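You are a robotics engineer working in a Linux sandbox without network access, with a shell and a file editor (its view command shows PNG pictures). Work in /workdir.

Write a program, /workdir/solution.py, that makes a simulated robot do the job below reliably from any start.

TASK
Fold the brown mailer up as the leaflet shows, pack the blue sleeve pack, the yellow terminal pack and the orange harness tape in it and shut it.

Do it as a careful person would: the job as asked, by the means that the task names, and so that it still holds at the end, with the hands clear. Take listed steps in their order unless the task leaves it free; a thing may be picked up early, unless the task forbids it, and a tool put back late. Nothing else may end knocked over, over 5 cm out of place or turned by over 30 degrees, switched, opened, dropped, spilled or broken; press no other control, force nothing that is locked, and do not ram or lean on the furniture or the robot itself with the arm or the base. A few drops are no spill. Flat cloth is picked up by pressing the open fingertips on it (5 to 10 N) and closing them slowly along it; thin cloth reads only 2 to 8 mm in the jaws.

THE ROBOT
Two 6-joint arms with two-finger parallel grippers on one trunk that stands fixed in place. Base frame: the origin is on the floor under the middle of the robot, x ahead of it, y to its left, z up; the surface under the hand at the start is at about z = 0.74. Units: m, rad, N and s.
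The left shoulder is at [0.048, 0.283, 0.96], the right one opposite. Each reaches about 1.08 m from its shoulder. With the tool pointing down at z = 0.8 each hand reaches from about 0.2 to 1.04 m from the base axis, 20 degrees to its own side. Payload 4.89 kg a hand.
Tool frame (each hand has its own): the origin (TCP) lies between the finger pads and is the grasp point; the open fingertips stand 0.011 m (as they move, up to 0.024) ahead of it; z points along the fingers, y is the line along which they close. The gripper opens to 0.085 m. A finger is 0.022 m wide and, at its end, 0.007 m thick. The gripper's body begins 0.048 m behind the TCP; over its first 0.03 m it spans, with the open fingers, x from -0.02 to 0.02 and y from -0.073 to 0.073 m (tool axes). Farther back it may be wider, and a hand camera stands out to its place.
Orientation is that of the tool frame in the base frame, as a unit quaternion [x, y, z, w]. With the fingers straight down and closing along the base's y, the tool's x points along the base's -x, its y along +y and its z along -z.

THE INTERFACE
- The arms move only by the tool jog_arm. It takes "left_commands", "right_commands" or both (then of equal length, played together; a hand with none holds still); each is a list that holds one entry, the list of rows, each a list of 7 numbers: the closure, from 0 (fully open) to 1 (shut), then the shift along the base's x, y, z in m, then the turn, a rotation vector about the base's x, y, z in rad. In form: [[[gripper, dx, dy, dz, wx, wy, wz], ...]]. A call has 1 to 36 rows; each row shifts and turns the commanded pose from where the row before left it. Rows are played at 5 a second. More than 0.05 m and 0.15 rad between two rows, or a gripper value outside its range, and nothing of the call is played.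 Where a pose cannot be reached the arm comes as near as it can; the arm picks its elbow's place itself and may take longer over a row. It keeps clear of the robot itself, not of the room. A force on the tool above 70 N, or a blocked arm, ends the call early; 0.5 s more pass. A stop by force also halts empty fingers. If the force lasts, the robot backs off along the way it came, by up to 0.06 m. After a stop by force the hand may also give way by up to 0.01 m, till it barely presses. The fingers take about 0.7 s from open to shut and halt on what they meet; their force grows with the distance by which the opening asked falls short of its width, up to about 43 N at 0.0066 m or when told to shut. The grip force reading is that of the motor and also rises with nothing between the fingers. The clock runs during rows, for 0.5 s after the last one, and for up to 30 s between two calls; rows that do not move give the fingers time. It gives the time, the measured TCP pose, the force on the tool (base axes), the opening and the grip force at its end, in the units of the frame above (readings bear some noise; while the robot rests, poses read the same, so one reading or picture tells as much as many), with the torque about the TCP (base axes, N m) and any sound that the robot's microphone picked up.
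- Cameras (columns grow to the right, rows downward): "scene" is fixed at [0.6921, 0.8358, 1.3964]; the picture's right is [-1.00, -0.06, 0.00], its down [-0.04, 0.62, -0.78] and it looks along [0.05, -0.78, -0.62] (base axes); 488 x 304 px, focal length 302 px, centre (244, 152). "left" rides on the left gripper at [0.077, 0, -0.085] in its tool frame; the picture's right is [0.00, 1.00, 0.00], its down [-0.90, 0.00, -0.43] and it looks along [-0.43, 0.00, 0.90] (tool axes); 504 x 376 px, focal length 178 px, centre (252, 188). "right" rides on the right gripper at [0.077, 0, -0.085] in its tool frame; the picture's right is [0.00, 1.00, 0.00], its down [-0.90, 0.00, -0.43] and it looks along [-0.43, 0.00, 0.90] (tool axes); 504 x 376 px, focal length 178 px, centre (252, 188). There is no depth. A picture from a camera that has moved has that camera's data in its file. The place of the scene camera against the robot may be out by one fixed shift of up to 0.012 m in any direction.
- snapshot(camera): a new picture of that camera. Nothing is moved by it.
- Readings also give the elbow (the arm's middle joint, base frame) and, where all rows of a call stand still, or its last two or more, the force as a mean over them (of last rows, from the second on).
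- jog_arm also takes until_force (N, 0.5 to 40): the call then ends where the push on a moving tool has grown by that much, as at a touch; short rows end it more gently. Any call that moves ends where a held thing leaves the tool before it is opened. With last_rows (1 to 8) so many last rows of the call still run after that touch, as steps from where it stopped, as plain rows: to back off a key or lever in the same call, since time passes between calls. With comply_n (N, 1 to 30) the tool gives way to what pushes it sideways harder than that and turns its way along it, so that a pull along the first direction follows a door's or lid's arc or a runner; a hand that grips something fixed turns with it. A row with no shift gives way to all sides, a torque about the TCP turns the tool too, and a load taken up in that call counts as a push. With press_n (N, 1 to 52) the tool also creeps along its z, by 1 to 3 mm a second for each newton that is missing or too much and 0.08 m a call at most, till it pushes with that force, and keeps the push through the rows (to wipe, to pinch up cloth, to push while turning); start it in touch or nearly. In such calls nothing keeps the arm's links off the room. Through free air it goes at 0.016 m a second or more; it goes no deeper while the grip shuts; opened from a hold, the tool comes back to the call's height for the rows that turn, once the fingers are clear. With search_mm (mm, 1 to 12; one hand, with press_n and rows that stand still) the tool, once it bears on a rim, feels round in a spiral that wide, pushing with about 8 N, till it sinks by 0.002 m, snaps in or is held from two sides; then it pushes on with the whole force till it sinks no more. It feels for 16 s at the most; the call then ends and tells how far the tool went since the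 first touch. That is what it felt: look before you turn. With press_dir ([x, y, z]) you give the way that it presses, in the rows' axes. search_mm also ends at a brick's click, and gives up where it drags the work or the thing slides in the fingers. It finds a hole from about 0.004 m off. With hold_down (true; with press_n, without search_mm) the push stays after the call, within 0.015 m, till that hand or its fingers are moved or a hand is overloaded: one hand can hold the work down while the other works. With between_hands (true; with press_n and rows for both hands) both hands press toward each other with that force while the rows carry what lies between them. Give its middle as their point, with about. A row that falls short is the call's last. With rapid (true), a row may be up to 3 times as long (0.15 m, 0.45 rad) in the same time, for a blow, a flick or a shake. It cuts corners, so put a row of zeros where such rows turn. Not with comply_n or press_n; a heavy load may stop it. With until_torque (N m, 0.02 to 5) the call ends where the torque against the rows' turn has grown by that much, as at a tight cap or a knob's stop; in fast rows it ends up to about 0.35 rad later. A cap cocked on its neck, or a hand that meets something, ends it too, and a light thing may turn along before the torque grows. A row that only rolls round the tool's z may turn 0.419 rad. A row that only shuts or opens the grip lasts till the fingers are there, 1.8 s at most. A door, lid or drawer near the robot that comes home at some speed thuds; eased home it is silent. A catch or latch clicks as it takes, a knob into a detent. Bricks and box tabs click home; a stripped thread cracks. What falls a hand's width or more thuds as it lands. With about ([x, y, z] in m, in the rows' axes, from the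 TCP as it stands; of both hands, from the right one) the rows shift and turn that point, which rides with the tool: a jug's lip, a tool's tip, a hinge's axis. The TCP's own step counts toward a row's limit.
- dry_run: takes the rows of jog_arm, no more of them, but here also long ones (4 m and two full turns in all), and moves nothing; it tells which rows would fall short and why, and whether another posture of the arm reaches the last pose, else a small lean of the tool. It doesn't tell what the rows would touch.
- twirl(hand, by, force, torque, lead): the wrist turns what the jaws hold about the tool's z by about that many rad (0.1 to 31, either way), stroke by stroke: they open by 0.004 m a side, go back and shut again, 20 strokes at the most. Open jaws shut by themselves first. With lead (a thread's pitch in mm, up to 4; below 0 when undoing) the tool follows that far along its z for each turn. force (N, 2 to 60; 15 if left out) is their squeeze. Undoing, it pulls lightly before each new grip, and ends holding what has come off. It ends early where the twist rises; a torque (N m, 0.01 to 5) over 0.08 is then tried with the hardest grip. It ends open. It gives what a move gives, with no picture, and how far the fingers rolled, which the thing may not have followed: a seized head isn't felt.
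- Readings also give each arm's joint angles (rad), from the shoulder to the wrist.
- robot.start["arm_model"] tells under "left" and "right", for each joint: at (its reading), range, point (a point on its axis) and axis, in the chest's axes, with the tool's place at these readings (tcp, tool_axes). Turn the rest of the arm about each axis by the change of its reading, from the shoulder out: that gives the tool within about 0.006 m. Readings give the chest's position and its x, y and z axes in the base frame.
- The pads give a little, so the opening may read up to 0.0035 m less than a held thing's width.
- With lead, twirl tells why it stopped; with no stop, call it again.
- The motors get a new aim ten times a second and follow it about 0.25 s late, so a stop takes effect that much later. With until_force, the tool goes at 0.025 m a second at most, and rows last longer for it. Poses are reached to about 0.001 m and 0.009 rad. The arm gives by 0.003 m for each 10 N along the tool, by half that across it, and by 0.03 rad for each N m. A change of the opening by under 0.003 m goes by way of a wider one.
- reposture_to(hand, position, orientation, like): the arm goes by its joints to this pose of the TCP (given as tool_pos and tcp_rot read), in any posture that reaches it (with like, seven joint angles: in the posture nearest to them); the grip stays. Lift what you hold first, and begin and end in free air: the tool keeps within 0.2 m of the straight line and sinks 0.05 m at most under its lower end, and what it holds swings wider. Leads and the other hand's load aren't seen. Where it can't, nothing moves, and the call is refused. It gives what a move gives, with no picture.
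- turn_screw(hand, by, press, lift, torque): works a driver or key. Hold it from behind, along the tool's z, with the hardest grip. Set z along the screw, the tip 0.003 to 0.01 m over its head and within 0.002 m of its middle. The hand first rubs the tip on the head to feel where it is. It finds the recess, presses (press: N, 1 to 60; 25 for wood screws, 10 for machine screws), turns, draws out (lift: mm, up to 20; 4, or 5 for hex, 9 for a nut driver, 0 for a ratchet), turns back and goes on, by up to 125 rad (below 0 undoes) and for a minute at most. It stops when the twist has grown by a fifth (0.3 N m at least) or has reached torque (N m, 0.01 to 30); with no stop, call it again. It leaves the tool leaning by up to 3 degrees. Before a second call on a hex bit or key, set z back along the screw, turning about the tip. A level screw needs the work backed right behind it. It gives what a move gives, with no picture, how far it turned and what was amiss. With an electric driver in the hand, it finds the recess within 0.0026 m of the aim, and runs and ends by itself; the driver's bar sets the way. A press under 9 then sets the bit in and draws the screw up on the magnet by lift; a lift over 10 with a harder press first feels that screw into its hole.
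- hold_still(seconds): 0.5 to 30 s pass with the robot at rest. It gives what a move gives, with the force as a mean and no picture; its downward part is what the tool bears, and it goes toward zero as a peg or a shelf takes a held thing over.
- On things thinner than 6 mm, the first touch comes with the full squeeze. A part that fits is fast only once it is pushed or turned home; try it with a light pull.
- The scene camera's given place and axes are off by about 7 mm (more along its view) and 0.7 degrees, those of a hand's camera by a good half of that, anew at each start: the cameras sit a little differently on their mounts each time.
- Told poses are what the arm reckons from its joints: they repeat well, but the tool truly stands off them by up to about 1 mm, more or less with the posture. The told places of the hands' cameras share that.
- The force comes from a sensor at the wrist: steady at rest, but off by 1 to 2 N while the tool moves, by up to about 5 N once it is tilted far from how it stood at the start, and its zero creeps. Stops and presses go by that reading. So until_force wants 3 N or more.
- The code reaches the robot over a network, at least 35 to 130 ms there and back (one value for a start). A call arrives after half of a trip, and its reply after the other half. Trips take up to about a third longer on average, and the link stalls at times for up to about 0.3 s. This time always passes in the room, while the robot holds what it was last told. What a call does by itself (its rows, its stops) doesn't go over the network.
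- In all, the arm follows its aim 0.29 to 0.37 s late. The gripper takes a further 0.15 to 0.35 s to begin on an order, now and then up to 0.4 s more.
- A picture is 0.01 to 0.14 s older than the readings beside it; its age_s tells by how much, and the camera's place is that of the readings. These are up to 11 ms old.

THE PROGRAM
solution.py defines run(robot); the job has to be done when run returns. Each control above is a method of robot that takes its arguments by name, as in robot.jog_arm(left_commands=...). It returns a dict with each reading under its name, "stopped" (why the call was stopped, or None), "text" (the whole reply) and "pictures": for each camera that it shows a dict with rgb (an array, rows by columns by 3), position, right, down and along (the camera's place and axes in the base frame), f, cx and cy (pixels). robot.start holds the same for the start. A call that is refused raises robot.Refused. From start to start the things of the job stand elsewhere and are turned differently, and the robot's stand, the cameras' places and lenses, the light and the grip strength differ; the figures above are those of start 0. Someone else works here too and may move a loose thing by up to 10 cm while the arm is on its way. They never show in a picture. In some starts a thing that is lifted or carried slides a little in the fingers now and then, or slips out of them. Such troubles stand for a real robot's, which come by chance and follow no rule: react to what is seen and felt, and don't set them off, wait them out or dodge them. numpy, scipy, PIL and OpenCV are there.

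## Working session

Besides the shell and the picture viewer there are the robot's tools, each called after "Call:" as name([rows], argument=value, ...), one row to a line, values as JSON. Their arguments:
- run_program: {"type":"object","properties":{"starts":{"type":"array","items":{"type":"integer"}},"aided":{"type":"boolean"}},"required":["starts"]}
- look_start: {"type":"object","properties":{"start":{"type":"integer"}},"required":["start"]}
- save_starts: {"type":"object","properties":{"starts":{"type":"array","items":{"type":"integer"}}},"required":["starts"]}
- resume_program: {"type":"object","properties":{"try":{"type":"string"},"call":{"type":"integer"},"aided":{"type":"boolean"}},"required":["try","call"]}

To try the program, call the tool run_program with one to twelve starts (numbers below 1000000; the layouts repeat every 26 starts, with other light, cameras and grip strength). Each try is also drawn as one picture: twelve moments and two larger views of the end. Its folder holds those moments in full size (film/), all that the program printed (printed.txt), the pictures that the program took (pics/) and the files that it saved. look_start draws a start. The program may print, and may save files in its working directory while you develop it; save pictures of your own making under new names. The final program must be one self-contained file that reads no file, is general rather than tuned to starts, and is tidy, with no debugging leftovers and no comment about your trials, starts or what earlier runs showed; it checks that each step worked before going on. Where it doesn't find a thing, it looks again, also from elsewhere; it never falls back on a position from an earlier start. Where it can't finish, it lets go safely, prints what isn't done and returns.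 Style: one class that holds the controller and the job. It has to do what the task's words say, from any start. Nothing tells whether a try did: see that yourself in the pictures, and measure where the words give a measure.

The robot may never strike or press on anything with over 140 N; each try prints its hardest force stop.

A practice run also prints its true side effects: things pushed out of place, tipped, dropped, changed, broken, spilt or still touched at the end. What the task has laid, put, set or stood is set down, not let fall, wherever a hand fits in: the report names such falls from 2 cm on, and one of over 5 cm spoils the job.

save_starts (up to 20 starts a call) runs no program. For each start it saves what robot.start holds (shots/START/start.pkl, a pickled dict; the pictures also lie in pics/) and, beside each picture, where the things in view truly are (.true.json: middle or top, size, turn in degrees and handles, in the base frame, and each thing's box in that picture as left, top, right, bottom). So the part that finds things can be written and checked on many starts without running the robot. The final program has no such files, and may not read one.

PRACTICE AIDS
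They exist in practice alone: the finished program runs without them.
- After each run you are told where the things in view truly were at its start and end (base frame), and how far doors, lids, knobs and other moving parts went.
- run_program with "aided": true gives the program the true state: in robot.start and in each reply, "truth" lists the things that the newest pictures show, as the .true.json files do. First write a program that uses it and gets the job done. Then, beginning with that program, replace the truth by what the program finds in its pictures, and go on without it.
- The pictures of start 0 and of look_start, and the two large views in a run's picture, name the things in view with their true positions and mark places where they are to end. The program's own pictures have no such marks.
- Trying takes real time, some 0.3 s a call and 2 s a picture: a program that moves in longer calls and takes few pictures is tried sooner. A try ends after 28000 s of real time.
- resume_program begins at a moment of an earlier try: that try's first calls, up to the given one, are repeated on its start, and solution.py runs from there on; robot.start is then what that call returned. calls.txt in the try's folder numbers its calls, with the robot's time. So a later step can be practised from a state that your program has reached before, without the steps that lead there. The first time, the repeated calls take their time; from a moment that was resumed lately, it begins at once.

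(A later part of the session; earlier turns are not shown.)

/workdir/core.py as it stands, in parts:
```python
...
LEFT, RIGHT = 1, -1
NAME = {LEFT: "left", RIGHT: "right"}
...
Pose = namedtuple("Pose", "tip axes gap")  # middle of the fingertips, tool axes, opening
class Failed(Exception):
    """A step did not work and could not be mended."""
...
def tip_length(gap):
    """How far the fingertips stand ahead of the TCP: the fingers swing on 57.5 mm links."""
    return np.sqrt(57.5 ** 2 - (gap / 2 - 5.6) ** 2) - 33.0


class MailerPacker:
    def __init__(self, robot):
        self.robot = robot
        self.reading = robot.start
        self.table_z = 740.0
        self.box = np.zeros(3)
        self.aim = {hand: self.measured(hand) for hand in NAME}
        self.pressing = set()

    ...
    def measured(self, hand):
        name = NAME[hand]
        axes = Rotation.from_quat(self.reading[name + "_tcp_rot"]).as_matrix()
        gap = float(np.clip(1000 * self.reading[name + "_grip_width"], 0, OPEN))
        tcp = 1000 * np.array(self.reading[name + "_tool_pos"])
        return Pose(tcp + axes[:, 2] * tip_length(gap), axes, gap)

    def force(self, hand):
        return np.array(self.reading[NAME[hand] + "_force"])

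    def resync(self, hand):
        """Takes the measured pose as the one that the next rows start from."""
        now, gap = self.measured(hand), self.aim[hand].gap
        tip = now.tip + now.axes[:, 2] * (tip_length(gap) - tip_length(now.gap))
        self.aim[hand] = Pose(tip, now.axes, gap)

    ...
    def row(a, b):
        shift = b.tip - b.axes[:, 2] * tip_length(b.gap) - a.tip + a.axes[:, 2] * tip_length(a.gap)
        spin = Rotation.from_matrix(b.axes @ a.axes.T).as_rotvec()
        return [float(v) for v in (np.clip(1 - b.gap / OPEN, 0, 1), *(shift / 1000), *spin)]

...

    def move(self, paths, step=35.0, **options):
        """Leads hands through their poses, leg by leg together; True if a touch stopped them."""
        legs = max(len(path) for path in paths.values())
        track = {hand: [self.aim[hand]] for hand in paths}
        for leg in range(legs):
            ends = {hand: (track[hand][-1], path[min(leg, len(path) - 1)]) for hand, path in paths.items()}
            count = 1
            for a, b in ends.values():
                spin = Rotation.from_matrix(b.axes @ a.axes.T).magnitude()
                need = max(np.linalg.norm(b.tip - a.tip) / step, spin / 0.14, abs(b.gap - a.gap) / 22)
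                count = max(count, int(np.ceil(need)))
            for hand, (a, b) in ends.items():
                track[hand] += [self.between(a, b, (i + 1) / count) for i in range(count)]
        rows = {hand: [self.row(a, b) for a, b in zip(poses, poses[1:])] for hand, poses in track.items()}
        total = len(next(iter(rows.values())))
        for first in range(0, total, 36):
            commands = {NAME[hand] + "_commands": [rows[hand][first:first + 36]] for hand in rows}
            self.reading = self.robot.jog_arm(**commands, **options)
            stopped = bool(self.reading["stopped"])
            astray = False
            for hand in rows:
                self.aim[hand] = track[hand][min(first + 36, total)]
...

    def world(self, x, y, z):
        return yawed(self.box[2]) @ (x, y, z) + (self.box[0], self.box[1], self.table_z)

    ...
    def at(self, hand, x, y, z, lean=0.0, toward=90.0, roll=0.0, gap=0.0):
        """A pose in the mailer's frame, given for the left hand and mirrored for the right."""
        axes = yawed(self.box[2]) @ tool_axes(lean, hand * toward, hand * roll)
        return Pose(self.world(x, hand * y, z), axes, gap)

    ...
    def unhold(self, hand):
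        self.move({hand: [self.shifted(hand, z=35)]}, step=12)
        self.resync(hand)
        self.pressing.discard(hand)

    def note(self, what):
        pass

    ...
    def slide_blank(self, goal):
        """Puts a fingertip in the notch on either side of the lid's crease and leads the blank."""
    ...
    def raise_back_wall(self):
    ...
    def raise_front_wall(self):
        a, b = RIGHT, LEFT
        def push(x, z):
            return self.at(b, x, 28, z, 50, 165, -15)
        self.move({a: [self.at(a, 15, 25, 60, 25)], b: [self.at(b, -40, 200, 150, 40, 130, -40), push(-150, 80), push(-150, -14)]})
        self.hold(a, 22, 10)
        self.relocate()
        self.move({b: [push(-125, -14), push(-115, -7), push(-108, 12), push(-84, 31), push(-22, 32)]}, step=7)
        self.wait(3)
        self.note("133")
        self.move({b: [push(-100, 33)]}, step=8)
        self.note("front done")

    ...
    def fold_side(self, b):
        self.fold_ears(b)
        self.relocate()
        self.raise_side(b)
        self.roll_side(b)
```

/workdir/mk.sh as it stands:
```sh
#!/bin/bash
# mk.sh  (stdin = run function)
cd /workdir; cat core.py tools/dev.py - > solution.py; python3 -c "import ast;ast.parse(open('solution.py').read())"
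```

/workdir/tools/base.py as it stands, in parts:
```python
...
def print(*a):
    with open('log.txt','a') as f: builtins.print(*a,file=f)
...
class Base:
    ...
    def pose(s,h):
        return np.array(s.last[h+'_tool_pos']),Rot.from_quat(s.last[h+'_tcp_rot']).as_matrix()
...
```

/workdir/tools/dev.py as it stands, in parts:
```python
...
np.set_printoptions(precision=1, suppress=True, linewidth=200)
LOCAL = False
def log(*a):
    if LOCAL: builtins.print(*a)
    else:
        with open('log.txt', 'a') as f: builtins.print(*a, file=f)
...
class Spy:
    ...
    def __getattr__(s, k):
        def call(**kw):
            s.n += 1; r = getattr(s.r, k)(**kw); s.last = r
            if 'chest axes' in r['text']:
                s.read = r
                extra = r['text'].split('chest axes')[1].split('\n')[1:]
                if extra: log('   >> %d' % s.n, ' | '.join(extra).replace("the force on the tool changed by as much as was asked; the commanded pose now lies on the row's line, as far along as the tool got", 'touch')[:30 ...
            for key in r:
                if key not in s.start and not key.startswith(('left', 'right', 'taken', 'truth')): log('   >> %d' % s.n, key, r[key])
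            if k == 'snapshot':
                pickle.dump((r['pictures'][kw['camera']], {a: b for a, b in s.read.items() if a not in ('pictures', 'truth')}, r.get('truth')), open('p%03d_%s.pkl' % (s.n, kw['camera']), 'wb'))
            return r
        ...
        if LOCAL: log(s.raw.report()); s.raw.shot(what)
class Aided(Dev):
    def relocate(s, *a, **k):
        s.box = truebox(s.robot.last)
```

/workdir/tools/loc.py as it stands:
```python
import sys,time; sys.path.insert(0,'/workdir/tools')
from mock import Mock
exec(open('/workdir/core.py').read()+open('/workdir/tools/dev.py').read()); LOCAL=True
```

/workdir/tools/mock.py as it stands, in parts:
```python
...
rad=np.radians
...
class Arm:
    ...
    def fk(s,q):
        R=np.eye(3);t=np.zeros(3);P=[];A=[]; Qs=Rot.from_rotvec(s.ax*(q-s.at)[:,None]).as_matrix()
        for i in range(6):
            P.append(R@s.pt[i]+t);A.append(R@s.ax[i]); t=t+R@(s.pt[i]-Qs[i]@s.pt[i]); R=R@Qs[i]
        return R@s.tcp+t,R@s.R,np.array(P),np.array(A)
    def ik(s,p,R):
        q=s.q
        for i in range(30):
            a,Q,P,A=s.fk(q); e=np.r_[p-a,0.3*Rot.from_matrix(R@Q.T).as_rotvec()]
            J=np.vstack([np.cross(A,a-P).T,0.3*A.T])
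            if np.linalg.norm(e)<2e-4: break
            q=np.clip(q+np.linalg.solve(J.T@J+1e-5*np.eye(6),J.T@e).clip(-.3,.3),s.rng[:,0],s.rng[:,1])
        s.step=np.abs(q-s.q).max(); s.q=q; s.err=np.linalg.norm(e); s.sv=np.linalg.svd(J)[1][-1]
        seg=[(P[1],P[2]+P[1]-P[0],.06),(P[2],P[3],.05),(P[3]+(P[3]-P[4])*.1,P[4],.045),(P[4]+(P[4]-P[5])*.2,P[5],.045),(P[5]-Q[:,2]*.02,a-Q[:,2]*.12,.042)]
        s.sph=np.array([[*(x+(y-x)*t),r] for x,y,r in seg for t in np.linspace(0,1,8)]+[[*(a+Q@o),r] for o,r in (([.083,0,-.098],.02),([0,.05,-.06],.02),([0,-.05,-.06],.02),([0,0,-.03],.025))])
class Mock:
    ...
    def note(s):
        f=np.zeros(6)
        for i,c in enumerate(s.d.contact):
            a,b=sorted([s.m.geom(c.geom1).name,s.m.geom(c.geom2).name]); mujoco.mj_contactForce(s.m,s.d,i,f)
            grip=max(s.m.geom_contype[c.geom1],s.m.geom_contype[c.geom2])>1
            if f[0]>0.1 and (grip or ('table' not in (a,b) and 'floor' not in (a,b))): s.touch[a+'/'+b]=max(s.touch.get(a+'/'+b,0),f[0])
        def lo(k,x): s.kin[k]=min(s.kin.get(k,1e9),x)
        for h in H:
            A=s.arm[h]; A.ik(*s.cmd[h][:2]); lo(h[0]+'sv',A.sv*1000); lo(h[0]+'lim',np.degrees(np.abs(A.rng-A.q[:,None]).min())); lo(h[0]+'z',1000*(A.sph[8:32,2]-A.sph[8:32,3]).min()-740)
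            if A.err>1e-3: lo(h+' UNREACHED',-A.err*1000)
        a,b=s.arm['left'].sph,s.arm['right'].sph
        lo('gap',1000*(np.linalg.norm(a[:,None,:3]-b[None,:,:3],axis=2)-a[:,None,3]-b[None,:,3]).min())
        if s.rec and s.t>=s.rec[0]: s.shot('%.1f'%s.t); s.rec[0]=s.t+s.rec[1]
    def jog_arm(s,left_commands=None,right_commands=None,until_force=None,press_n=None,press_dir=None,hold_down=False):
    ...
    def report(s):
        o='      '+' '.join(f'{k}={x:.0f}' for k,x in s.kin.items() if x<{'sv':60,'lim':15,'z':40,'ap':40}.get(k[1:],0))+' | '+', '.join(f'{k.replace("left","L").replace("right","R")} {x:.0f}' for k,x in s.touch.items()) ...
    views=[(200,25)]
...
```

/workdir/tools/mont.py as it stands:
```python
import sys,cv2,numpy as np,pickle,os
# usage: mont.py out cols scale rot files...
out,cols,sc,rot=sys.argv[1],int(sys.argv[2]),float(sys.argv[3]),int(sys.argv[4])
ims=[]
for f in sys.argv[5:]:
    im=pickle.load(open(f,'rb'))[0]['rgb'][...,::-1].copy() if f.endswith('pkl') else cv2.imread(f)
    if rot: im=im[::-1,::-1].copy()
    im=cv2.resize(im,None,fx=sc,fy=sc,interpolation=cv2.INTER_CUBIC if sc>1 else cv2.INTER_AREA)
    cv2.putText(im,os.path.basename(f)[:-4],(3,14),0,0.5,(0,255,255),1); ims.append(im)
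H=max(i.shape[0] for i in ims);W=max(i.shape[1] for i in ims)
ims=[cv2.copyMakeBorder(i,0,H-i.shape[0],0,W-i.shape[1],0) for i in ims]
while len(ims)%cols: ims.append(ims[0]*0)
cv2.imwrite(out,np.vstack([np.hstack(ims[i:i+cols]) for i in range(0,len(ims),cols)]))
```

View /workdir/v/a.png

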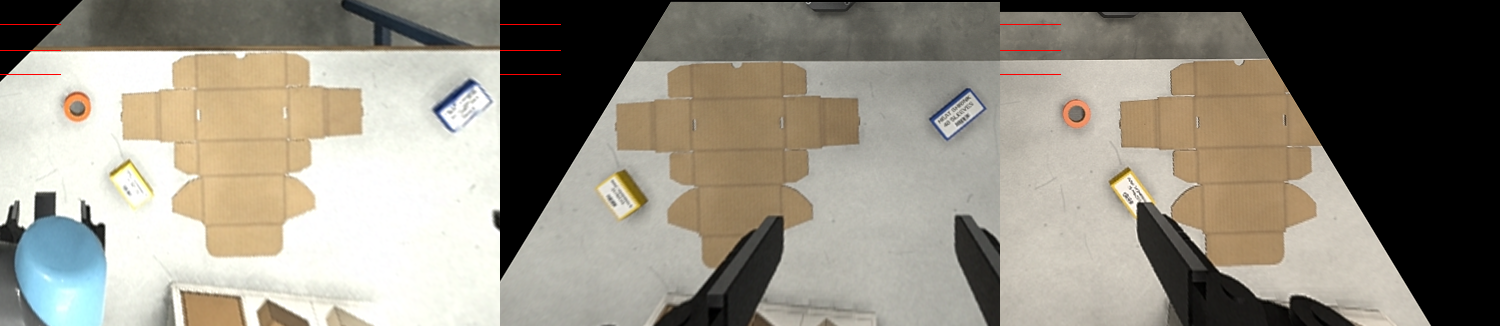

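```bash
cd /workdir; ./mk.sh <<'E'
def run(robot):
    j=Aided(robot); j.relocate()
    j.snaps={k:('scene',) for k in ('seesaw','under','138','front done','ears done','side up','over','down','side done')}
    j.snaps['ears done']=j.snaps['side done']=j.snaps['over']=('scene','left','right')
    try:
        j.slide_blank(np.array([600,-21,0.])); j.relocate()
        j.raise_back_wall(); j.raise_front_wall(); j.fold_side(LEFT)
    except Failed as e: log(e); j.note('failed')
E
```

```text
(no output)
```

Call:
run_program(starts=[17], aided=true)

```text
start 17: the program ran to its end; ended at 143 s after 59 calls; force stops 0; side effects: kit box is still touched; picture: runs/009_start17/film.png
truly, at the start (base frame, m): brown mailer middle [0.696, -0.021, 0.741], turned -89.0 degrees; blue sleeve pack middle [0.676, 0.415, 0.748], turned 129.0 degrees; brown mailer inside top [0.7, -0.02, 0.743], turned -89.0 degrees; yellow terminal pack middle [0.832, -0.243, 0.748], turned 36.0 degrees; orange harness tape middle [0.677, -0.351, 0.748], turned 63.0 degrees; brown mailer left inner wall middle [0.692, 0.185, 0.741], turned to -0.0 degrees (shut 90.0, open 0.0); brown mailer right inner wall middle [0.7, -0.226, 0.741], turned to -0.0 degrees (shut 90.0, open 0.0); brown mailer left wall top middle [0.693, 0.147, 0.741], turned to -0.0 degrees (shut 90.0, open 0.0); brown mailer left outer wall middle [0.693, 0.108, 0.741], turned to -0.0 degrees (shut 90.0, open 0.0); brown mailer right wall top middle [0.699, -0.188, 0.741], turned to -0.0 degrees (shut 90.0, open 0.0); brown mailer left front ear middle [0.608, 0.09, 0.741], turned to -0.0 degrees (shut 90.0, open 0.0); brown mailer left back ear middle [0.779, 0.094, 0.741], turned to 0.0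 degrees (shut 90.0, open 0.0); brown mailer right outer wall middle [0.698, -0.149, 0.741], turned to -0.0 degrees (shut 90.0, open 0.0); brown mailer right front ear middle [0.613, -0.135, 0.741], turned to -0.0 degrees (shut 90.0, open 0.0); brown mailer left lid wing middle [0.865, 0.091, 0.741], turned to 0.0 degrees (shut 90.0, open 0.0); brown mailer right back ear middle [0.784, -0.132, 0.741], turned to 0.0 degrees (shut 90.0, open 0.0)
truly, at the end (base frame, m): brown mailer middle [0.609, -0.024, 0.741], turned -96.0 degrees; blue sleeve pack middle [0.676, 0.415, 0.748], turned 129.0 degrees; brown mailer inside top [0.613, -0.025, 0.743], turned -96.0 degrees; yellow terminal pack middle [0.832, -0.243, 0.748], turned 36.0 degrees; orange harness tape middle [0.677, -0.351, 0.748], turned 63.0 degrees; brown mailer back wall middle [0.679, -0.032, 0.772], turned to 58.0 degrees (shut 90.0, open 0.0); brown mailer right back ear middle [0.667, -0.144, 0.77], turned to -0.0 degrees (shut 90.0, open 0.0); brown mailer front wall middle [0.523, -0.015, 0.741], turned to -0.9 degrees (shut 90.0, open 0.0); brown mailer right outer wall middle [0.596, -0.153, 0.742], turned to 0.0 degrees (shut 90.0, open 0.0); brown mailer left back ear middle [0.672, 0.069, 0.781], turned to 65.1 degrees (shut 90.0, open 0.0); brown mailer lid middle [0.724, -0.037, 0.844], turned to 0.2 degrees (shut 90.0, open 0.0); brown mailer left lid wing middle [0.732, 0.071, 0.845], turned to 8.2 degrees (shut 90.0, open 0.0); brown mailer right front ear middle [0.512, -0.127, 0.741], turned to 0.0 degrees (shut 90.0, open 0.0); brown mailer left outer wall middle [0.623, 0.104, 0.742], turned to 0.1 degrees (shut 90.0, open 0.0); brown mailer right lid wing middle [0.712, -0.144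, 0.843], turned to 0.0 degrees (shut 90.0, open 0.0); brown mailer right wall top middle [0.592, -0.191, 0.742], turned to 0.2 degrees (shut 90.0, open 0.0)
truly, parts that move: brown mailer left inner wall turns from 90 (shut) to 0 (open) degrees: -0 at the start, -0.1 to -0 on the way, -0.1 at the end; brown mailer right inner wall turns from 90 (shut) to 0 (open) degrees: -0 at the start, -0 to -0 on the way, -0 at the end; brown mailer left wall top turns from 90 (shut) to 0 (open) degrees: -0 at the start, -0.1 to -0 on the way, -0.1 at the end; brown mailer left outer wall turns from 90 (shut) to 0 (open) degrees: -0 at the start, -0 to 0.1 on the way, 0.1 at the end; brown mailer right wall top turns from 90 (shut) to 0 (open) degrees: -0 at the start, -0 to 1.2 on the way, 0.2 at the end; brown mailer left front ear turns from 90 (shut) to 0 (open) degrees: -0 at the start, -2.9 to 1.4 on the way, 1.3 at the end; brown mailer left back ear turns from 90 (shut) to 0 (open) degrees: 0 at the start, 0 to 117.8 on the way, 65.1 at the end; brown mailer right outer wall turns from 90 (shut) to 0 (open) degrees: -0 at the start, -0.1 to 0.1 on the way, 0 at the end
```

```bash
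cd /workdir; cat runs/009_start17/log.txt
```

```text
   >> 2 stopped in row 9 (left hand): touch
   >> 2 stopped in row 9 (left hand) the force on the tool changed by as much as was asked; the commanded pose now lies on the row's line, as far along as the tool got
   >> 3 stopped in row 9 (right hand): touch
   >> 3 stopped in row 9 (right hand) the force on the tool changed by as much as was asked; the commanded pose now lies on the row's line, as far along as the tool got
[3] touched: L(131,142,-1 g0.0 F-0,0,0) R(131,-141,-1 g0.0 F-0,0,1)  | d 0.0,0.0,0.0 
[4] caged: L(128,125,-0 g0.0 F-0,1,0) R(128,-125,-1 g0.0 F0,-0,1)  | d -0.1,0.1,0.1 
[5] slid: L(128,125,0 g0.0 F0,0,0) R(128,-125,-0 g0.0 F0,-0,1)  | d 3.1,-0.1,0.5 
[9] seesaw: L(244,161,22 g0.0 F0,-2,-1) R(-104,-36,-10 g0.0 F-0,-0,1)  | d -0.8,-0.1,-0.0 t10
[11] under: L(243,58,12 g0.0 F0,-2,-0) R(-104,-36,-10 g0.0 F-0,-0,1)  | d -0.8,-0.1,-0.0 t10
[15] hold: L(242,58,12 g0.0 F-0,-2,-1) R(-7,-11,4 g0.0 F-5,-2,25) bw=8 l=6 | d -1.1,-1.0,-1.1 
[16] 95: L(43,58,194 g0.0 F1,-2,-0) R(-4,-10,4 g0.0 F0,-4,25) bw=91 l=9 tf=3 | d 1.6,-0.6,-1.5 
[20] hold: L(237,59,58 g0.0 F-0,-2,-0) R(5,-156,7 g0.0 F-4,-1,25) bw=38 | d 1.1,-0.6,-1.2 
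[23] 138: L(-84,59,140 g0.0 F0,-2,-0) R(5,-156,7 g0.0 F-3,-0,24) bw=134 l=6 | d 1.1,-0.6,-1.2 
[25] back done: L(179,201,147 g0.0 F0,-2,-1) R(5,-155,33 g0.0 F0,-1,-1) bw=72 | d 1.0,-0.6,-1.3 
[28] hold: L(-150,30,5 g0.0 F-1,1,-3) R(22,-10,2 g0.0 F-6,-3,25) bw=72 | d 1.0,-0.6,-1.3 
[30] 133: L(-22,29,52 g0.0 F-2,1,-3) R(22,-9,2 g0.0 F-5,-2,25) bw=72 | d 0.4,0.2,0.1 
[32] front done: L(-101,30,52 g0.0 F-1,1,-3) R(22,-9,2 g0.0 F-5,-2,24) bw=72 | d 0.4,0.4,0.1 
[35] front ear: L(-24,74,41 g0.0 F0,-0,1) R(22,-9,2 g0.0 F-4,-2,24) bw=67 | d 0.6,0.2,-0.2 
[36] behind: L(81,114,41 g0.0 F0,-2,0) R(22,-9,2 g0.0 F-4,-2,24) bw=70 lbe=3 | d 0.8,0.4,-0.1 
[38] back ear: L(23,74,41 g0.0 F-1,0,-2) R(23,-9,2 g0.0 F-2,-4,25) bw=59 lbe=118 llw=8 | d 1.6,0.0,-0.8 
[42] ears done: L(18,153,40 g0.0 F0,-1,-0) R(23,-9,2 g0.0 F-2,-4,26) bw=58 lbe=65 llw=8 | d 1.6,0.0,-0.8 
[43] under side: L(-49,148,-8 g0.0 F-14,10,-2) R(24,-11,2 g0.0 F2,-8,24) bw=58 lbe=65 lfe=-3 | d 4.4,-2.0,-2.6 
[45] side up: L(-32,101,61 g0.0 F-1,0,-3) R(24,-10,2 g0.0 F4,-5,24) bw=58 lbe=65 | d 5.4,-1.6,-3.4 
[46] side released: L(-99,149,27 g0.0 F-0,0,-3) R(24,-10,2 g0.0 F4,-5,24) bw=58 lbe=65 | d 5.4,-1.6,-3.4 
[47] outside: L(-8,249,73 g53.6 F0,-1,-0) R(24,-10,2 g0.0 F4,-4,24) bw=58 lbe=65 | d 5.2,-1.6,-3.2 
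[48] risen: L(-8,126,126 g53.6 F0,-1,-1) R(24,-10,2 g0.0 F4,-4,24) bw=58 lbe=65 llw=8 | d 5.2,-1.4,-3.2 
[52] over: L(-8,69,83 g53.6 F0,-0,-1) R(24,-10,2 g0.0 F4,-4,24) bw=58 lbe=65 llw=8 | d 5.0,-1.4,-3.2 
[54] down: L(-7,90,51 g15.9 F0,0,-0) R(24,-10,2 g0.0 F4,-4,24) bw=58 lbe=65 llw=8 | d 5.0,-1.4,-3.2 
[55] squeezed: L(-7,92,51 g0.0 F0,0,-0) R(24,-10,2 g0.0 F4,-4,24) bw=58 lbe=65 llw=8 | d 5.0,-1.4,-3.2 
[59] side done: L(-8,92,129 g29.9 F0,1,-1) R(24,-10,2 g0.0 F4,-4,24) bw=58 lbe=65 llw=8 | d 4.8,-1.2,-3.4 
```

View /workdir/runs/009_start17/film.png

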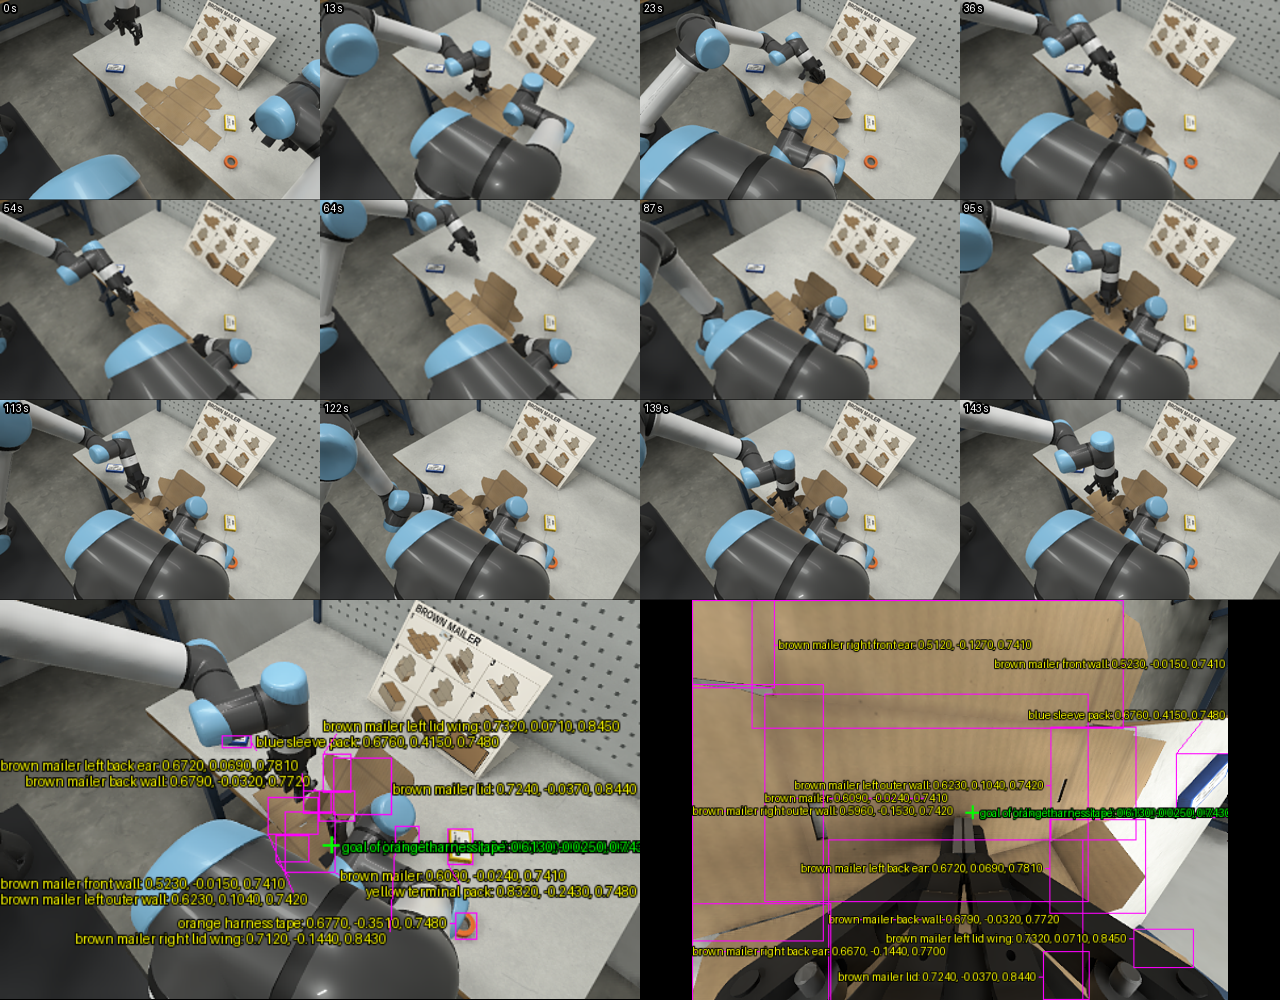

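```bash
cd /workdir; python3 - <<'E'
s=open('tools/dev.py').read()
s=s.replace("""        def call(**kw):
""","""        def call(**kw):
            if DRY and k == 'jog_arm':
                s.n += 1; log('   dry', s.r.dry_run(**{a: b for a, b in kw.items() if 'commands' in a})['text'][:600])
""").replace("LOCAL = False","LOCAL = DRY = False")
s=s.replace("""class Aided(Dev):""","""    def move(s, paths, *a, **k):
        r = super().move(paths, *a, **k)
        for h in paths:
            m = s.measured(h); e = m.tip - s.aim[h].tip; w = np.degrees(Rotation.from_matrix(m.axes @ s.aim[h].axes.T).magnitude())
            if np.linalg.norm(e) > 2.5 or w > 1: log(f'   !! {s.robot.n} {NAME[h]} off', e, '%.1f deg' % w, s.force(h), np.degrees(s.reading[NAME[h] + '_joint angles']).round())
        return r
class Aided(Dev):""")
open('tools/dev.py','w').write(s)
E
./mk.sh <<'E'
DRY=True
def run(robot):
    j=Aided(robot); j.relocate(); j.note('start')
    try:
        j.raise_front_wall()
    except Failed as e: log(e); j.note('failed')
E
sed -n 22,32p runs/009_start17/calls.txt; python3 -c "
import pickle,numpy as np
st=pickle.load(open('shots/17/start.pkl','rb'))
for h in ('left','right'): print(np.degrees(st['arm_model'][h]['range']).round().tolist(), np.degrees(st['arm_model'][h]['at']).round())
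print(st['chest position'],st['chest axes'])
"
```

```text
22 57.6 s hold_still
23 57.8 s snapshot
24 64.1 s jog_arm
25 65.5 s jog_arm
26 71.7 s jog_arm
27 72.9 s jog_arm
28 75.1 s jog_arm
29 80.5 s jog_arm
30 84.1 s hold_still
31 86.9 s jog_arm
32 87.0 s snapshot
[[-170.0, 170.0], [-95.0, 112.0], [0.0, 0.0], [2.0, 164.0], [-66.0, 273.0], [-170.0, 170.0], [-175.0, 175.0]] [  3.  20.   0.  81. 101.  90.   3.]
[[-170.0, 170.0], [-95.0, 112.0], [0.0, 0.0], [2.0, 164.0], [-66.0, 273.0], [-170.0, 170.0], [-175.0, 175.0]] [-10.  19.   0.  87. 106.  90. -10.]
[0.0002, -0.0001, 0.9598] [[1.0, -0.0004, 0.0], [0.0004, 1.0, 0.0], [0.0, 0.0, 1.0]]
```

Call:
resume_program(try="009_start17", call=25, aided=true)

```text
start 17: the program ran to its end; ended at 88 s after 11 calls; force stops 0; side effects: kit box is still touched; picture: runs/010_start17/film.png
truly, at the start (base frame, m): brown mailer middle [0.696, -0.021, 0.741], turned -89.0 degrees; blue sleeve pack middle [0.676, 0.415, 0.748], turned 129.0 degrees; brown mailer inside top [0.7, -0.02, 0.743], turned -89.0 degrees; yellow terminal pack middle [0.832, -0.243, 0.748], turned 36.0 degrees; orange harness tape middle [0.677, -0.351, 0.748], turned 63.0 degrees; brown mailer left inner wall middle [0.692, 0.185, 0.741], turned to -0.0 degrees (shut 90.0, open 0.0); brown mailer right inner wall middle [0.7, -0.226, 0.741], turned to -0.0 degrees (shut 90.0, open 0.0); brown mailer left wall top middle [0.693, 0.147, 0.741], turned to -0.0 degrees (shut 90.0, open 0.0); brown mailer left outer wall middle [0.693, 0.108, 0.741], turned to -0.0 degrees (shut 90.0, open 0.0); brown mailer right wall top middle [0.699, -0.188, 0.741], turned to -0.0 degrees (shut 90.0, open 0.0); brown mailer left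 front ear middle [0.608, 0.09, 0.741], turned to -0.0 degrees (shut 90.0, open 0.0); brown mailer left back ear middle [0.779, 0.094, 0.741], turned to 0.0 degrees (shut 90.0, open 0.0); brown mailer right outer wall middle [0.698, -0.149, 0.741], turned to -0.0 degrees (shut 90.0, open 0.0); brown mailer right front ear middle [0.613, -0.135, 0.741], turned to -0.0 degrees (shut 90.0, open 0.0); brown mailer left lid wing middle [0.865, 0.091, 0.741], turned to 0.0 degrees (shut 90.0, open 0.0); brown mailer right back ear middle [0.784, -0.132, 0.741], turned to 0.0 degrees (shut 90.0, open 0.0)
truly, at the end (base frame, m): brown mailer middle [0.603, -0.023, 0.741], turned -92.0 degrees; blue sleeve pack middle [0.676, 0.415, 0.748], turned 129.0 degrees; brown mailer inside top [0.607, -0.023, 0.743], turned -92.0 degrees; yellow terminal pack middle [0.832, -0.243, 0.748], turned 36.0 degrees; orange harness tape middle [0.677, -0.351, 0.748], turned 63.0 degrees; brown mailer back wall middle [0.666, -0.025, 0.775], turned to 72.0 degrees (shut 90.0, open 0.0); brown mailer front wall middle [0.517, -0.02, 0.741], turned to -1.4 degrees (shut 90.0, open 0.0); brown mailer right back ear middle [0.662, -0.137, 0.774], turned to -0.0 degrees (shut 90.0, open 0.0); brown mailer left front ear middle [0.522, 0.093, 0.741], turned to 0.0 degrees (shut 90.0, open 0.0); brown mailer right outer wall middle [0.599, -0.152, 0.742], turned to 0.0 degrees (shut 90.0, open 0.0); brown mailer lid middle [0.691, -0.026, 0.857], turned to 1.2 degrees (shut 90.0, open 0.0); brown mailer left back ear middle [0.669, 0.088, 0.774], turned to -0.0 degrees (shut 90.0, open 0.0); brown mailer right lid wing middle [0.687, -0.134, 0.856], turned to 0.0 degrees (shut 90.0, open 0.0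); brown mailer right front ear middle [0.514, -0.132, 0.741], turned to 0.0 degrees (shut 90.0, open 0.0); brown mailer right wall top middle [0.598, -0.19, 0.742], turned to 0.3 degrees (shut 90.0, open 0.0); brown mailer left outer wall middle [0.608, 0.106, 0.741], turned to 0.0 degrees (shut 90.0, open 0.0)
truly, parts that move: brown mailer left inner wall turns from 90 (shut) to 0 (open) degrees: -0 at the start, -0 to -0 on the way, 0 at the end; brown mailer right inner wall turns from 90 (shut) to 0 (open) degrees: -0 at the start, -0 to -0 on the way, -0 at the end; brown mailer left wall top turns from 90 (shut) to 0 (open) degrees: -0 at the start, -0 to -0 on the way, 0 at the end; brown mailer left outer wall turns from 90 (shut) to 0 (open) degrees: -0 at the start, -0 to 0.1 on the way, 0 at the end; brown mailer right wall top turns from 90 (shut) to 0 (open) degrees: -0 at the start, -0 to 1.2 on the way, 0.3 at the end; brown mailer left front ear turns from 90 (shut) to 0 (open) degrees: -0 at the start, -0 to -0 on the way, 0 at the end; brown mailer left back ear turns from 90 (shut) to 0 (open) degrees: 0 at the start, 0 to 0 on the way, -0 at the end; brown mailer right outer wall turns from 90 (shut) to 0 (open) degrees: -0 at the start, -0.1 to -0 on the way, 0 at the end
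```

```bash
cd /workdir; cat $(ls -d runs/* | tail -1)/log.txt
```

```text
[0] start: L(174,205,147 g0.0 F0,-2,-1) R(7,-154,33 g0.0 F0,-1,-1) bw=72 | d 0.0,0.0,0.0 
   dry left hand would fall short: row 22 (row 22: the arm would meet the robot's body; short by 0.016 m and 0.0 rad; no clear posture reaches the last pose from here; it does with the tool turned by [-0.157, 0.052, -0.192] rad about the base axes)
   !! 2 left off [-0.   0.9 16.7] 0.5 deg [-1.1  0.2 -2.8] [ 41.  50.   0. 132. 229. 108.  16.]
   dry every row is in reach
   dry every row is in reach
[6] hold: L(-150,29,3 g0.0 F-1,1,-3) R(23,-10,2 g0.0 F-7,-3,25) bw=72 | d 0.2,0.4,0.1 
   dry every row is in reach
   !! 8 left off [ 0.2  0.5 16.5] 0.6 deg [-1.2  0.3 -2.7] [ 31.  44.   0. 121. 214. 101.   9.]
[9] 133: L(-22,29,49 g0.0 F-1,1,-3) R(23,-11,2 g0.0 F-6,-2,25) bw=72 | d 0.2,0.0,0.0 
   dry every row is in reach
   !! 11 left off [ 0.1  0.  16.3] 0.5 deg [-1.1  0.3 -2.7] [ 37.  42.   0. 129. 219. 105.  13.]
[11] front done: L(-100,28,49 g0.0 F-1,0,-3) R(23,-11,2 g0.0 F-5,-2,24) bw=72 | d 0.4,0.0,-0.2 
```

```bash
cd /workdir; python3 - <<'E'
import sys; sys.path.insert(0,'tools')
from mock import *
np.set_printoptions(precision=3,suppress=True)
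st=pickle.load(open('shots/17/start.pkl','rb'))
A=Arm(st['arm_model']['left'])
a,Q,P,Ax=A.fk(rad([41,50,132,229,108,16])); print(a);print(P);print(Ax)
for s in range(26):
    st=pickle.load(open(f'shots/{s}/start.pkl','rb')); print(s,st['chest position'],st['arm_model']['left']['point'][0],end='; ')
E
python3 tools/mont.py v/a.png 3 1 0 shots/17/pics/000_left.png shots/3/pics/000_scene.png shots/5/pics/000_scene.png
```

```text
[0.435 0.015 0.758]
[[ 0.06   0.42   0.96 ]
 [-0.031  0.316  0.96 ]
 [ 0.301  0.201  1.233]
 [ 0.291  0.21   0.841]
 [ 0.207  0.114  0.841]
 [ 0.332  0.047  0.85 ]]
[[ 0.     0.    -1.   ]
 [ 0.656  0.755  0.   ]
 [ 0.656  0.755 -0.   ]
 [-0.656 -0.755 -0.   ]
 [ 0.515 -0.447  0.732]
 [-0.728  0.223  0.648]]
0 [-0.0, -0.0001, 0.96] [0.06, 0.42, 0.0]; 1 [-0.0001, -0.0, 0.96] [0.06, 0.42, 0.0]; 2 [-0.0, 0.0, 0.96] [0.06, 0.42, 0.0]; 3 [-0.0001, 0.0001, 0.96] [0.06, 0.42, 0.0]; 4 [0.0001, -0.0, 0.9601] [0.06, 0.42, 0.0]; 5 [0.0, -0.0, 0.9601] [0.06, 0.42, 0.0]; 6 [0.0001, -0.0, 0.96] [0.06, 0.42, 0.0]; 7 [0.0001, 0.0, 0.9603] [0.06, 0.42, 0.0]; 8 [-0.0, 0.0, 0.96] [0.06, 0.42, 0.0]; 9 [0.0001, -0.0001, 0.9599] [0.06, 0.42, 0.0]; 10 [0.0002, -0.0001, 0.96] [0.06, 0.42, 0.0]; 11 [0.0002, -0.0001, 0.96] [0.06, 0.42, 0.0]; 12 [-0.0, -0.0001, 0.96] [0.06, 0.42, 0.0]; 13 [0.0, -0.0, 0.9599] [0.06, 0.42, 0.0]; 14 [0.0, 0.0, 0.9601] [0.06, 0.42, 0.0]; 15 [-0.0001, -0.0001, 0.9601] [0.06, 0.42, 0.0]; 16 [-0.0, 0.0001, 0.96] [0.06, 0.42, 0.0]; 17 [0.0002, -0.0001, 0.9598] [0.06, 0.42, 0.0]; 18 [-0.0001, 0.0001, 0.9601] [0.06, 0.42, 0.0]; 19 [0.0001, 0.0, 0.9599] [0.06, 0.42, 0.0]; 20 [-0.0001, -0.0001, 0.96] [0.06, 0.42, 0.0]; 21 [0.0, 0.0001, 0.96] [0.06, 0.42, 0.0]; 22 [0.0001, -0.0001, 0.9602] [0.06, 0.42, 0.0]; 23 [0.0002, 0.0001, 0.96] [0.06, 0.42, 0.0];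 24 [-0.0001, -0.0, 0.9599] [0.06, 0.42, 0.0]; 25 [0.0001, -0.0, 0.9601] [0.06, 0.42, 0.0]; 
```

View /workdir/v/a.png

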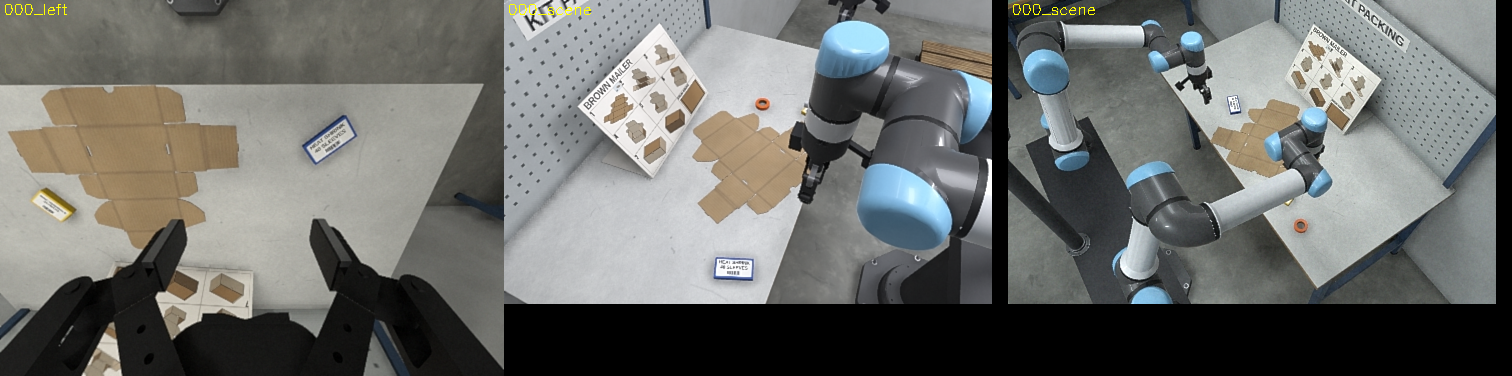

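```bash
cd /workdir; python3 - <<'E'
s=open('tools/mock.py').read()
a=s.index("        seg=[(P[1]"); b=s.index("        s.sph=")
s=s[:a]+"""        W=a-Q[:,2]*.242; u=(W-P[4])/.1
        seg=[(P[1],P[2]+P[1]-P[0],.06),(P[2],P[3],.045),(P[3]+(P[3]-P[4])*.2,P[4],.042),(P[4]-u*.035,W,.042),(W-Q[:,2]*.03,a-Q[:,2]*.12,.042)]
"""+s[b:]
s=s.replace("            if A.err>1e-3:","            lo(h[0]+'plate',1000*(np.hypot((A.sph[8:,0]-.145).clip(0),(A.sph[8:,2]-.797).clip(0))-A.sph[8:,3]).min())\n            if A.err>1e-3:")
s=s.replace("'ap':40}","'ap':25,'plate':40}")
open('tools/mock.py','w').write(s)
E
cat > t2.py <<'E'
exec(open('/workdir/tools/loc.py').read())
r=Mock(box=(0.58,0,0),edge=.55); j=Aided(r); j.relocate()
def ev(p):
    A=r.arm['left']; A.q=A.at.copy()
    for i in range(3): A.ik((p.tip-p.axes[:,2]*tip_length(p.gap))/1000,p.axes)
    return round(1000*(np.hypot((A.sph[8:,0]-.145).clip(0),(A.sph[8:,2]-.797).clip(0))-A.sph[8:,3]).min()),np.degrees(A.q).round()
print('ref',ev(j.at(LEFT,-127,8,3,50,165,-15)))
for lean,tw,z in ((50,165,-14),(40,165,-30),(45,150,-28),(50,140,-28),(45,180,-25),(42,180,-30)):
    print(lean,tw,ev(j.at(LEFT,-135,28,z,lean,tw,tw-180)))
E
python3 t2.py
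```

```text
ref (4, array([ 42.,  50., 131., 228., 111.,  18.]))
50 165 (-9, array([ 41.,  53., 133., 234., 109.,  17.]))
40 165 (20, array([ 39.,  48., 133., 218., 105.,  19.]))
45 150 (15, array([ 32.,  53., 136., 234.,  92.,   2.]))
50 140 (22, array([ 26.,  58., 138., 245.,  79.,  -9.]))
45 180 (3, array([ 46.,  49., 129., 213., 120.,  36.]))
42 180 (14, array([ 45.,  48., 129., 209., 118.,  36.]))
```

```bash
cd /workdir; python3 - <<'E'
s=open('core.py').read()
a=s.index("        rows = {hand: [self.row"); b=s.index("    def world(")
s=s[:a]+'''        for first in range(1, len(next(iter(track.values()))), 36):
            commands = {}
            for hand in track:
                poses = [self.aim[hand]] + track[hand][first:first + 36]
                commands[NAME[hand] + "_commands"] = [[self.row(a, b) for a, b in zip(poses, poses[1:])]]
                self.aim[hand] = poses[-1]
            self.reading = self.robot.jog_arm(**commands, **options)
            stopped = self.reading["stopped"]
            miss = {hand: np.linalg.norm(tcp(self.measured(hand)) - tcp(self.aim[hand])) for hand in track}
            for hand in track:
                if stopped or "press_n" in options or miss[hand] > 3 + 0.3 * np.linalg.norm(self.force(hand)):
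                    self.resync(hand)
            if stopped and "until_force" in options:
                return True
            if stopped or (max(miss.values()) > 12 and "press_n" not in options):
                raise Failed("an arm was stopped on its way (%s)" % (stopped or "out of reach"))
        return False

'''+s[b:]
s=s.replace("shift = b.tip - b.axes[:, 2] * tip_length(b.gap) - a.tip + a.axes[:, 2] * tip_length(a.gap)","shift = tcp(b) - tcp(a)")
s=s.replace('''class MailerPacker:''','''def tcp(pose):
    return pose.tip - pose.axes[:, 2] * tip_length(pose.gap)


class MailerPacker:''')
s=s.replace('''        tcp = 1000 * np.array(self.reading[name + "_tool_pos"])
        return Pose(tcp + axes''','''        return Pose(1000 * np.array(self.reading[name + "_tool_pos"]) + axes''')
s=s.replace("return self.at(b, x, 28, z, 50, 165, -15)","return self.at(b, x, 28, z, 42, 160, -20)")
s=s.replace("push(-150, 80), push(-150, -14)]","push(-145, 80), push(-145, -30)]")
s=s.replace("[push(-125, -14), push(-115, -7), push(-108, 12), push(-84, 31), push(-22, 32)]","[push(-115, -30), push(-115, -5), push(-108, 15), push(-90, 33), push(-60, 38), push(-20, 34)]")
open('core.py','w').write(s)
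s=open('tools/dev.py').read()
a=s.index("    def move(s"); b=s.index("class Aided")
s=s[:a]+'''    def move(s, paths, *a, **k):
        r = None
        try: r = super().move(paths, *a, **k)
        finally:
          for h in paths:
            m = s.measured(h); e = tcp(m) - tcp(paths[h][-1]); w = np.degrees(Rotation.from_matrix(m.axes @ paths[h][-1].axes.T).magnitude())
            if (np.linalg.norm(e) > 2.5 or w > 1.2) and not r and 'press_n' not in k and h not in s.pressing: log(f'   !! {s.robot.n} {NAME[h]} off', e, '%.1f deg' % w, s.force(h), np.degrees(s.reading[NAME[h] + '_joint angles']).round())
        return r
'''+s[b:]
s=s.replace("if key not in s.start and not key.startswith(('left', 'right', 'taken', 'truth'))","if key not in s.start and not key.startswith(('left', 'right', 'taken', 'truth', 'stopped'))")
open('tools/dev.py','w').write(s)
s=open('core.py').read()
s=s.replace("    def move(self, paths, step=35.0, **options):","    def move(self, paths, step=35.0, slack=12.0, **options):").replace("> 12 and","> slack and").replace("z=35)]}, step=12)","z=35)]}, step=12, slack=40)")
open('core.py','w').write(s)
E
./mk.sh <<'E'
def run(robot):
    j=Aided(robot); j.relocate()
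    j.snaps={k:('scene',) for k in ('front done','ears done','side up','over','down','side done')}
    j.snaps['ears done']=j.snaps['side done']=j.snaps['over']=j.snaps['down']=('left','right')
    try:
        j.raise_front_wall(); j.fold_side(LEFT)
    except Failed as e: log(e); j.note('failed')
E
```

```text
(no output)
```

Call:
resume_program(try="009_start17", call=25, aided=true)

```text
start 17: the program ran to its end; ended at 146 s after 32 calls; force stops 0; side effects: kit box is still touched; picture: runs/011_start17/film.png
truly, at the start (base frame, m): brown mailer middle [0.696, -0.021, 0.741], turned -89.0 degrees; blue sleeve pack middle [0.676, 0.415, 0.748], turned 129.0 degrees; brown mailer inside top [0.7, -0.02, 0.743], turned -89.0 degrees; yellow terminal pack middle [0.832, -0.243, 0.748], turned 36.0 degrees; orange harness tape middle [0.677, -0.351, 0.748], turned 63.0 degrees; brown mailer left inner wall middle [0.692, 0.185, 0.741], turned to -0.0 degrees (shut 90.0, open 0.0); brown mailer right inner wall middle [0.7, -0.226, 0.741], turned to -0.0 degrees (shut 90.0, open 0.0); brown mailer left wall top middle [0.693, 0.147, 0.741], turned to -0.0 degrees (shut 90.0, open 0.0); brown mailer left outer wall middle [0.693, 0.108, 0.741], turned to -0.0 degrees (shut 90.0, open 0.0); brown mailer right wall top middle [0.699, -0.188, 0.741], turned to -0.0 degrees (shut 90.0, open 0.0); brown mailer left front ear middle [0.608, 0.09, 0.741], turned to -0.0 degrees (shut 90.0, open 0.0); brown mailer left back ear middle [0.779, 0.094, 0.741], turned to 0.0 degrees (shut 90.0, open 0.0); brown mailer right outer wall middle [0.698, -0.149, 0.741], turned to -0.0 degrees (shut 90.0, open 0.0); brown mailer right front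 ear middle [0.613, -0.135, 0.741], turned to -0.0 degrees (shut 90.0, open 0.0); brown mailer left lid wing middle [0.865, 0.091, 0.741], turned to 0.0 degrees (shut 90.0, open 0.0); brown mailer right back ear middle [0.784, -0.132, 0.741], turned to 0.0 degrees (shut 90.0, open 0.0)
truly, at the end (base frame, m): brown mailer middle [0.605, -0.022, 0.741], turned -92.0 degrees; blue sleeve pack middle [0.676, 0.415, 0.748], turned 129.0 degrees; brown mailer inside top [0.609, -0.022, 0.743], turned -92.0 degrees; yellow terminal pack middle [0.832, -0.243, 0.748], turned 36.0 degrees; orange harness tape middle [0.677, -0.351, 0.748], turned 63.0 degrees; brown mailer back wall middle [0.672, -0.025, 0.773], turned to 63.8 degrees (shut 90.0, open 0.0); brown mailer left wall top middle [0.608, 0.068, 0.814], turned to 69.7 degrees (shut 90.0, open 0.0); brown mailer front wall middle [0.539, -0.02, 0.774], turned to 66.3 degrees (shut 90.0, open 0.0); brown mailer left inner wall middle [0.608, 0.064, 0.78], turned to 109.0 degrees (shut 90.0, open 0.0); brown mailer left outer wall middle [0.608, 0.071, 0.777], turned to 89.6 degrees (shut 90.0, open 0.0); brown mailer left front ear middle [0.564, 0.069, 0.782], turned to 89.3 degrees (shut 90.0, open 0.0); brown mailer right back ear middle [0.668, -0.137, 0.772], turned to -0.0 degrees (shut 90.0, open 0.0); brown mailer left back ear middle [0.654, 0.066, 0.782], turned to 89.3 degrees (shut 90.0, open 0.0); brown mailer right outer wall middle [0.601, -0.151, 0.742], turned to 0.1 degrees (shut 90.0, open 0.0); brown mailer left lid wing middle [0.713, 0.082, 0.849], turned to 0.2 degrees (shut 90.0, open 0.0); brown mailer lid middle [0.71, -0.026, 0.85], turned to 0.4 degrees (shut 90.0, open 0.0)
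truly, parts that move: brown mailer left inner wall turns from 90 (shut) to 0 (open) degrees: -0 at the start, -0 to 109.1 on the way, 109 at the end; brown mailer right inner wall turns from 90 (shut) to 0 (open) degrees: -0 at the start, -0 to -0 on the way, -0 at the end; brown mailer left wall top turns from 90 (shut) to 0 (open) degrees: -0 at the start, -0 to 82.9 on the way, 69.7 at the end; brown mailer left outer wall turns from 90 (shut) to 0 (open) degrees: -0 at the start, -0 to 95.7 on the way, 89.6 at the end; brown mailer right wall top turns from 90 (shut) to 0 (open) degrees: -0 at the start, -0 to 0.3 on the way, 0.3 at the end; brown mailer left front ear turns from 90 (shut) to 0 (open) degrees: -0 at the start, -0 to 135.2 on the way, 89.3 at the end; brown mailer left back ear turns from 90 (shut) to 0 (open) degrees: 0 at the start, 0 to 130.9 on the way, 89.3 at the end; brown mailer right outer wall turns from 90 (shut) to 0 (open) degrees: -0 at the start, -0 to 0.1 on the way, 0.1 at the end
```

```bash
cd /workdir; cat $(ls -d runs/* | tail -1)/log.txt
```

```text
[3] hold: L(-145,29,-29 g0.0 F-0,0,-3) R(23,-10,2 g0.0 F-7,-3,25) bw=72 | d 0.2,0.4,0.1 
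[5] 133: L(-20,29,36 g0.0 F-2,0,0) R(23,-11,2 g0.0 F-4,-2,24) bw=72 fw=134 | d 1.4,0.4,-0.3 
[7] front done: L(-100,29,33 g0.0 F-1,0,-3) R(24,-11,2 g0.0 F-4,-2,24) bw=72 fw=76 | d 1.4,0.4,-0.3 
[10] front ear: L(-23,73,23 g0.0 F1,0,2) R(24,-11,2 g0.0 F-3,-1,24) bw=68 fw=72 lfe=135 | d 1.4,0.4,-0.3 
[11] behind: L(81,113,23 g0.0 F1,-0,1) R(24,-11,2 g0.0 F-2,-1,24) bw=68 fw=72 | d 1.4,0.4,-0.3 
[13] back ear: L(23,73,21 g0.0 F-0,1,-2) R(24,-11,2 g0.0 F-2,-2,24) bw=66 fw=71 lbe=131 lfe=74 | d 1.4,0.4,-0.3 
[16] ears done: L(18,152,21 g0.0 F0,-2,0) R(24,-11,2 g0.0 F-3,-2,26) bw=66 fw=71 lbe=73 lfe=58 | d 1.4,0.4,-0.3 
   !! 17 left off [-2.5  0.1 -0.7] 0.6 deg [-8.2 -0.6 -3.1] [ 14.  58.   0. 132. 241.  84.  -5.]
[17] under side: L(-48,144,-27 g0.0 F-8,-1,-3) R(23,-11,2 g0.0 F-2,-2,25) bw=66 fw=71 lbe=73 lfe=58 | d 0.0,0.0,0.0 
   !! 18 left off [-0.6  2.3 -1.1] 0.6 deg [-2.  10.4 -4.3] [ 20.  45.   0. 131. 228.  89.  -2.]
[19] side up: L(-33,102,41 g0.0 F-2,10,-4) R(23,-12,2 g0.0 F-2,-4,25) bw=64 fw=67 lbe=94 lfe=95 low=92 | d 0.4,-1.2,0.3 
[20] side released: L(-100,148,8 g0.0 F-1,0,-3) R(23,-12,2 g0.0 F-2,-4,25) bw=64 fw=67 lbe=73 lfe=74 low=43 | d 0.4,-1.2,0.3 
[21] outside: L(-8,248,55 g53.6 F0,-0,-0) R(23,-12,2 g0.0 F-2,-3,26) bw=64 fw=67 lbe=73 lfe=74 low=43 | d 0.4,-1.2,0.3 
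[22] risen: L(-8,125,106 g53.6 F0,-0,-0) R(23,-12,2 g0.0 F-2,-4,26) bw=64 fw=67 lbe=87 lfe=87 liw=4 low=85 lwt=4 | d 0.4,-1.2,0.3 
[25] over: L(-8,68,65 g53.9 F1,0,1) R(23,-11,2 g0.0 F-1,-3,26) bw=64 fw=67 lbe=103 lfe=104 liw=12 low=96 lwt=69 | d 0.4,-1.2,0.3 
[28] down: L(-8,86,32 g18.0 F-0,-7,0) R(23,-11,2 g0.0 F-1,-1,26) bw=64 fw=66 lbe=89 lfe=89 liw=86 low=89 lwt=83 | d 0.6,-0.4,0.3 
[29] squeezed: L(-8,90,33 g9.3 F-2,-2,3) R(23,-11,2 g0.0 F-1,-1,25) bw=64 fw=66 lbe=89 lfe=89 liw=109 low=90 lwt=71 | d 0.8,-0.2,0.3 
[32] side done: L(-8,90,109 g30.4 F0,0,-1) R(24,-11,2 g0.0 F-0,-1,25) bw=64 fw=66 lbe=89 lfe=89 liw=109 low=90 lwt=70 | d 0.8,-0.2,0.3 
```

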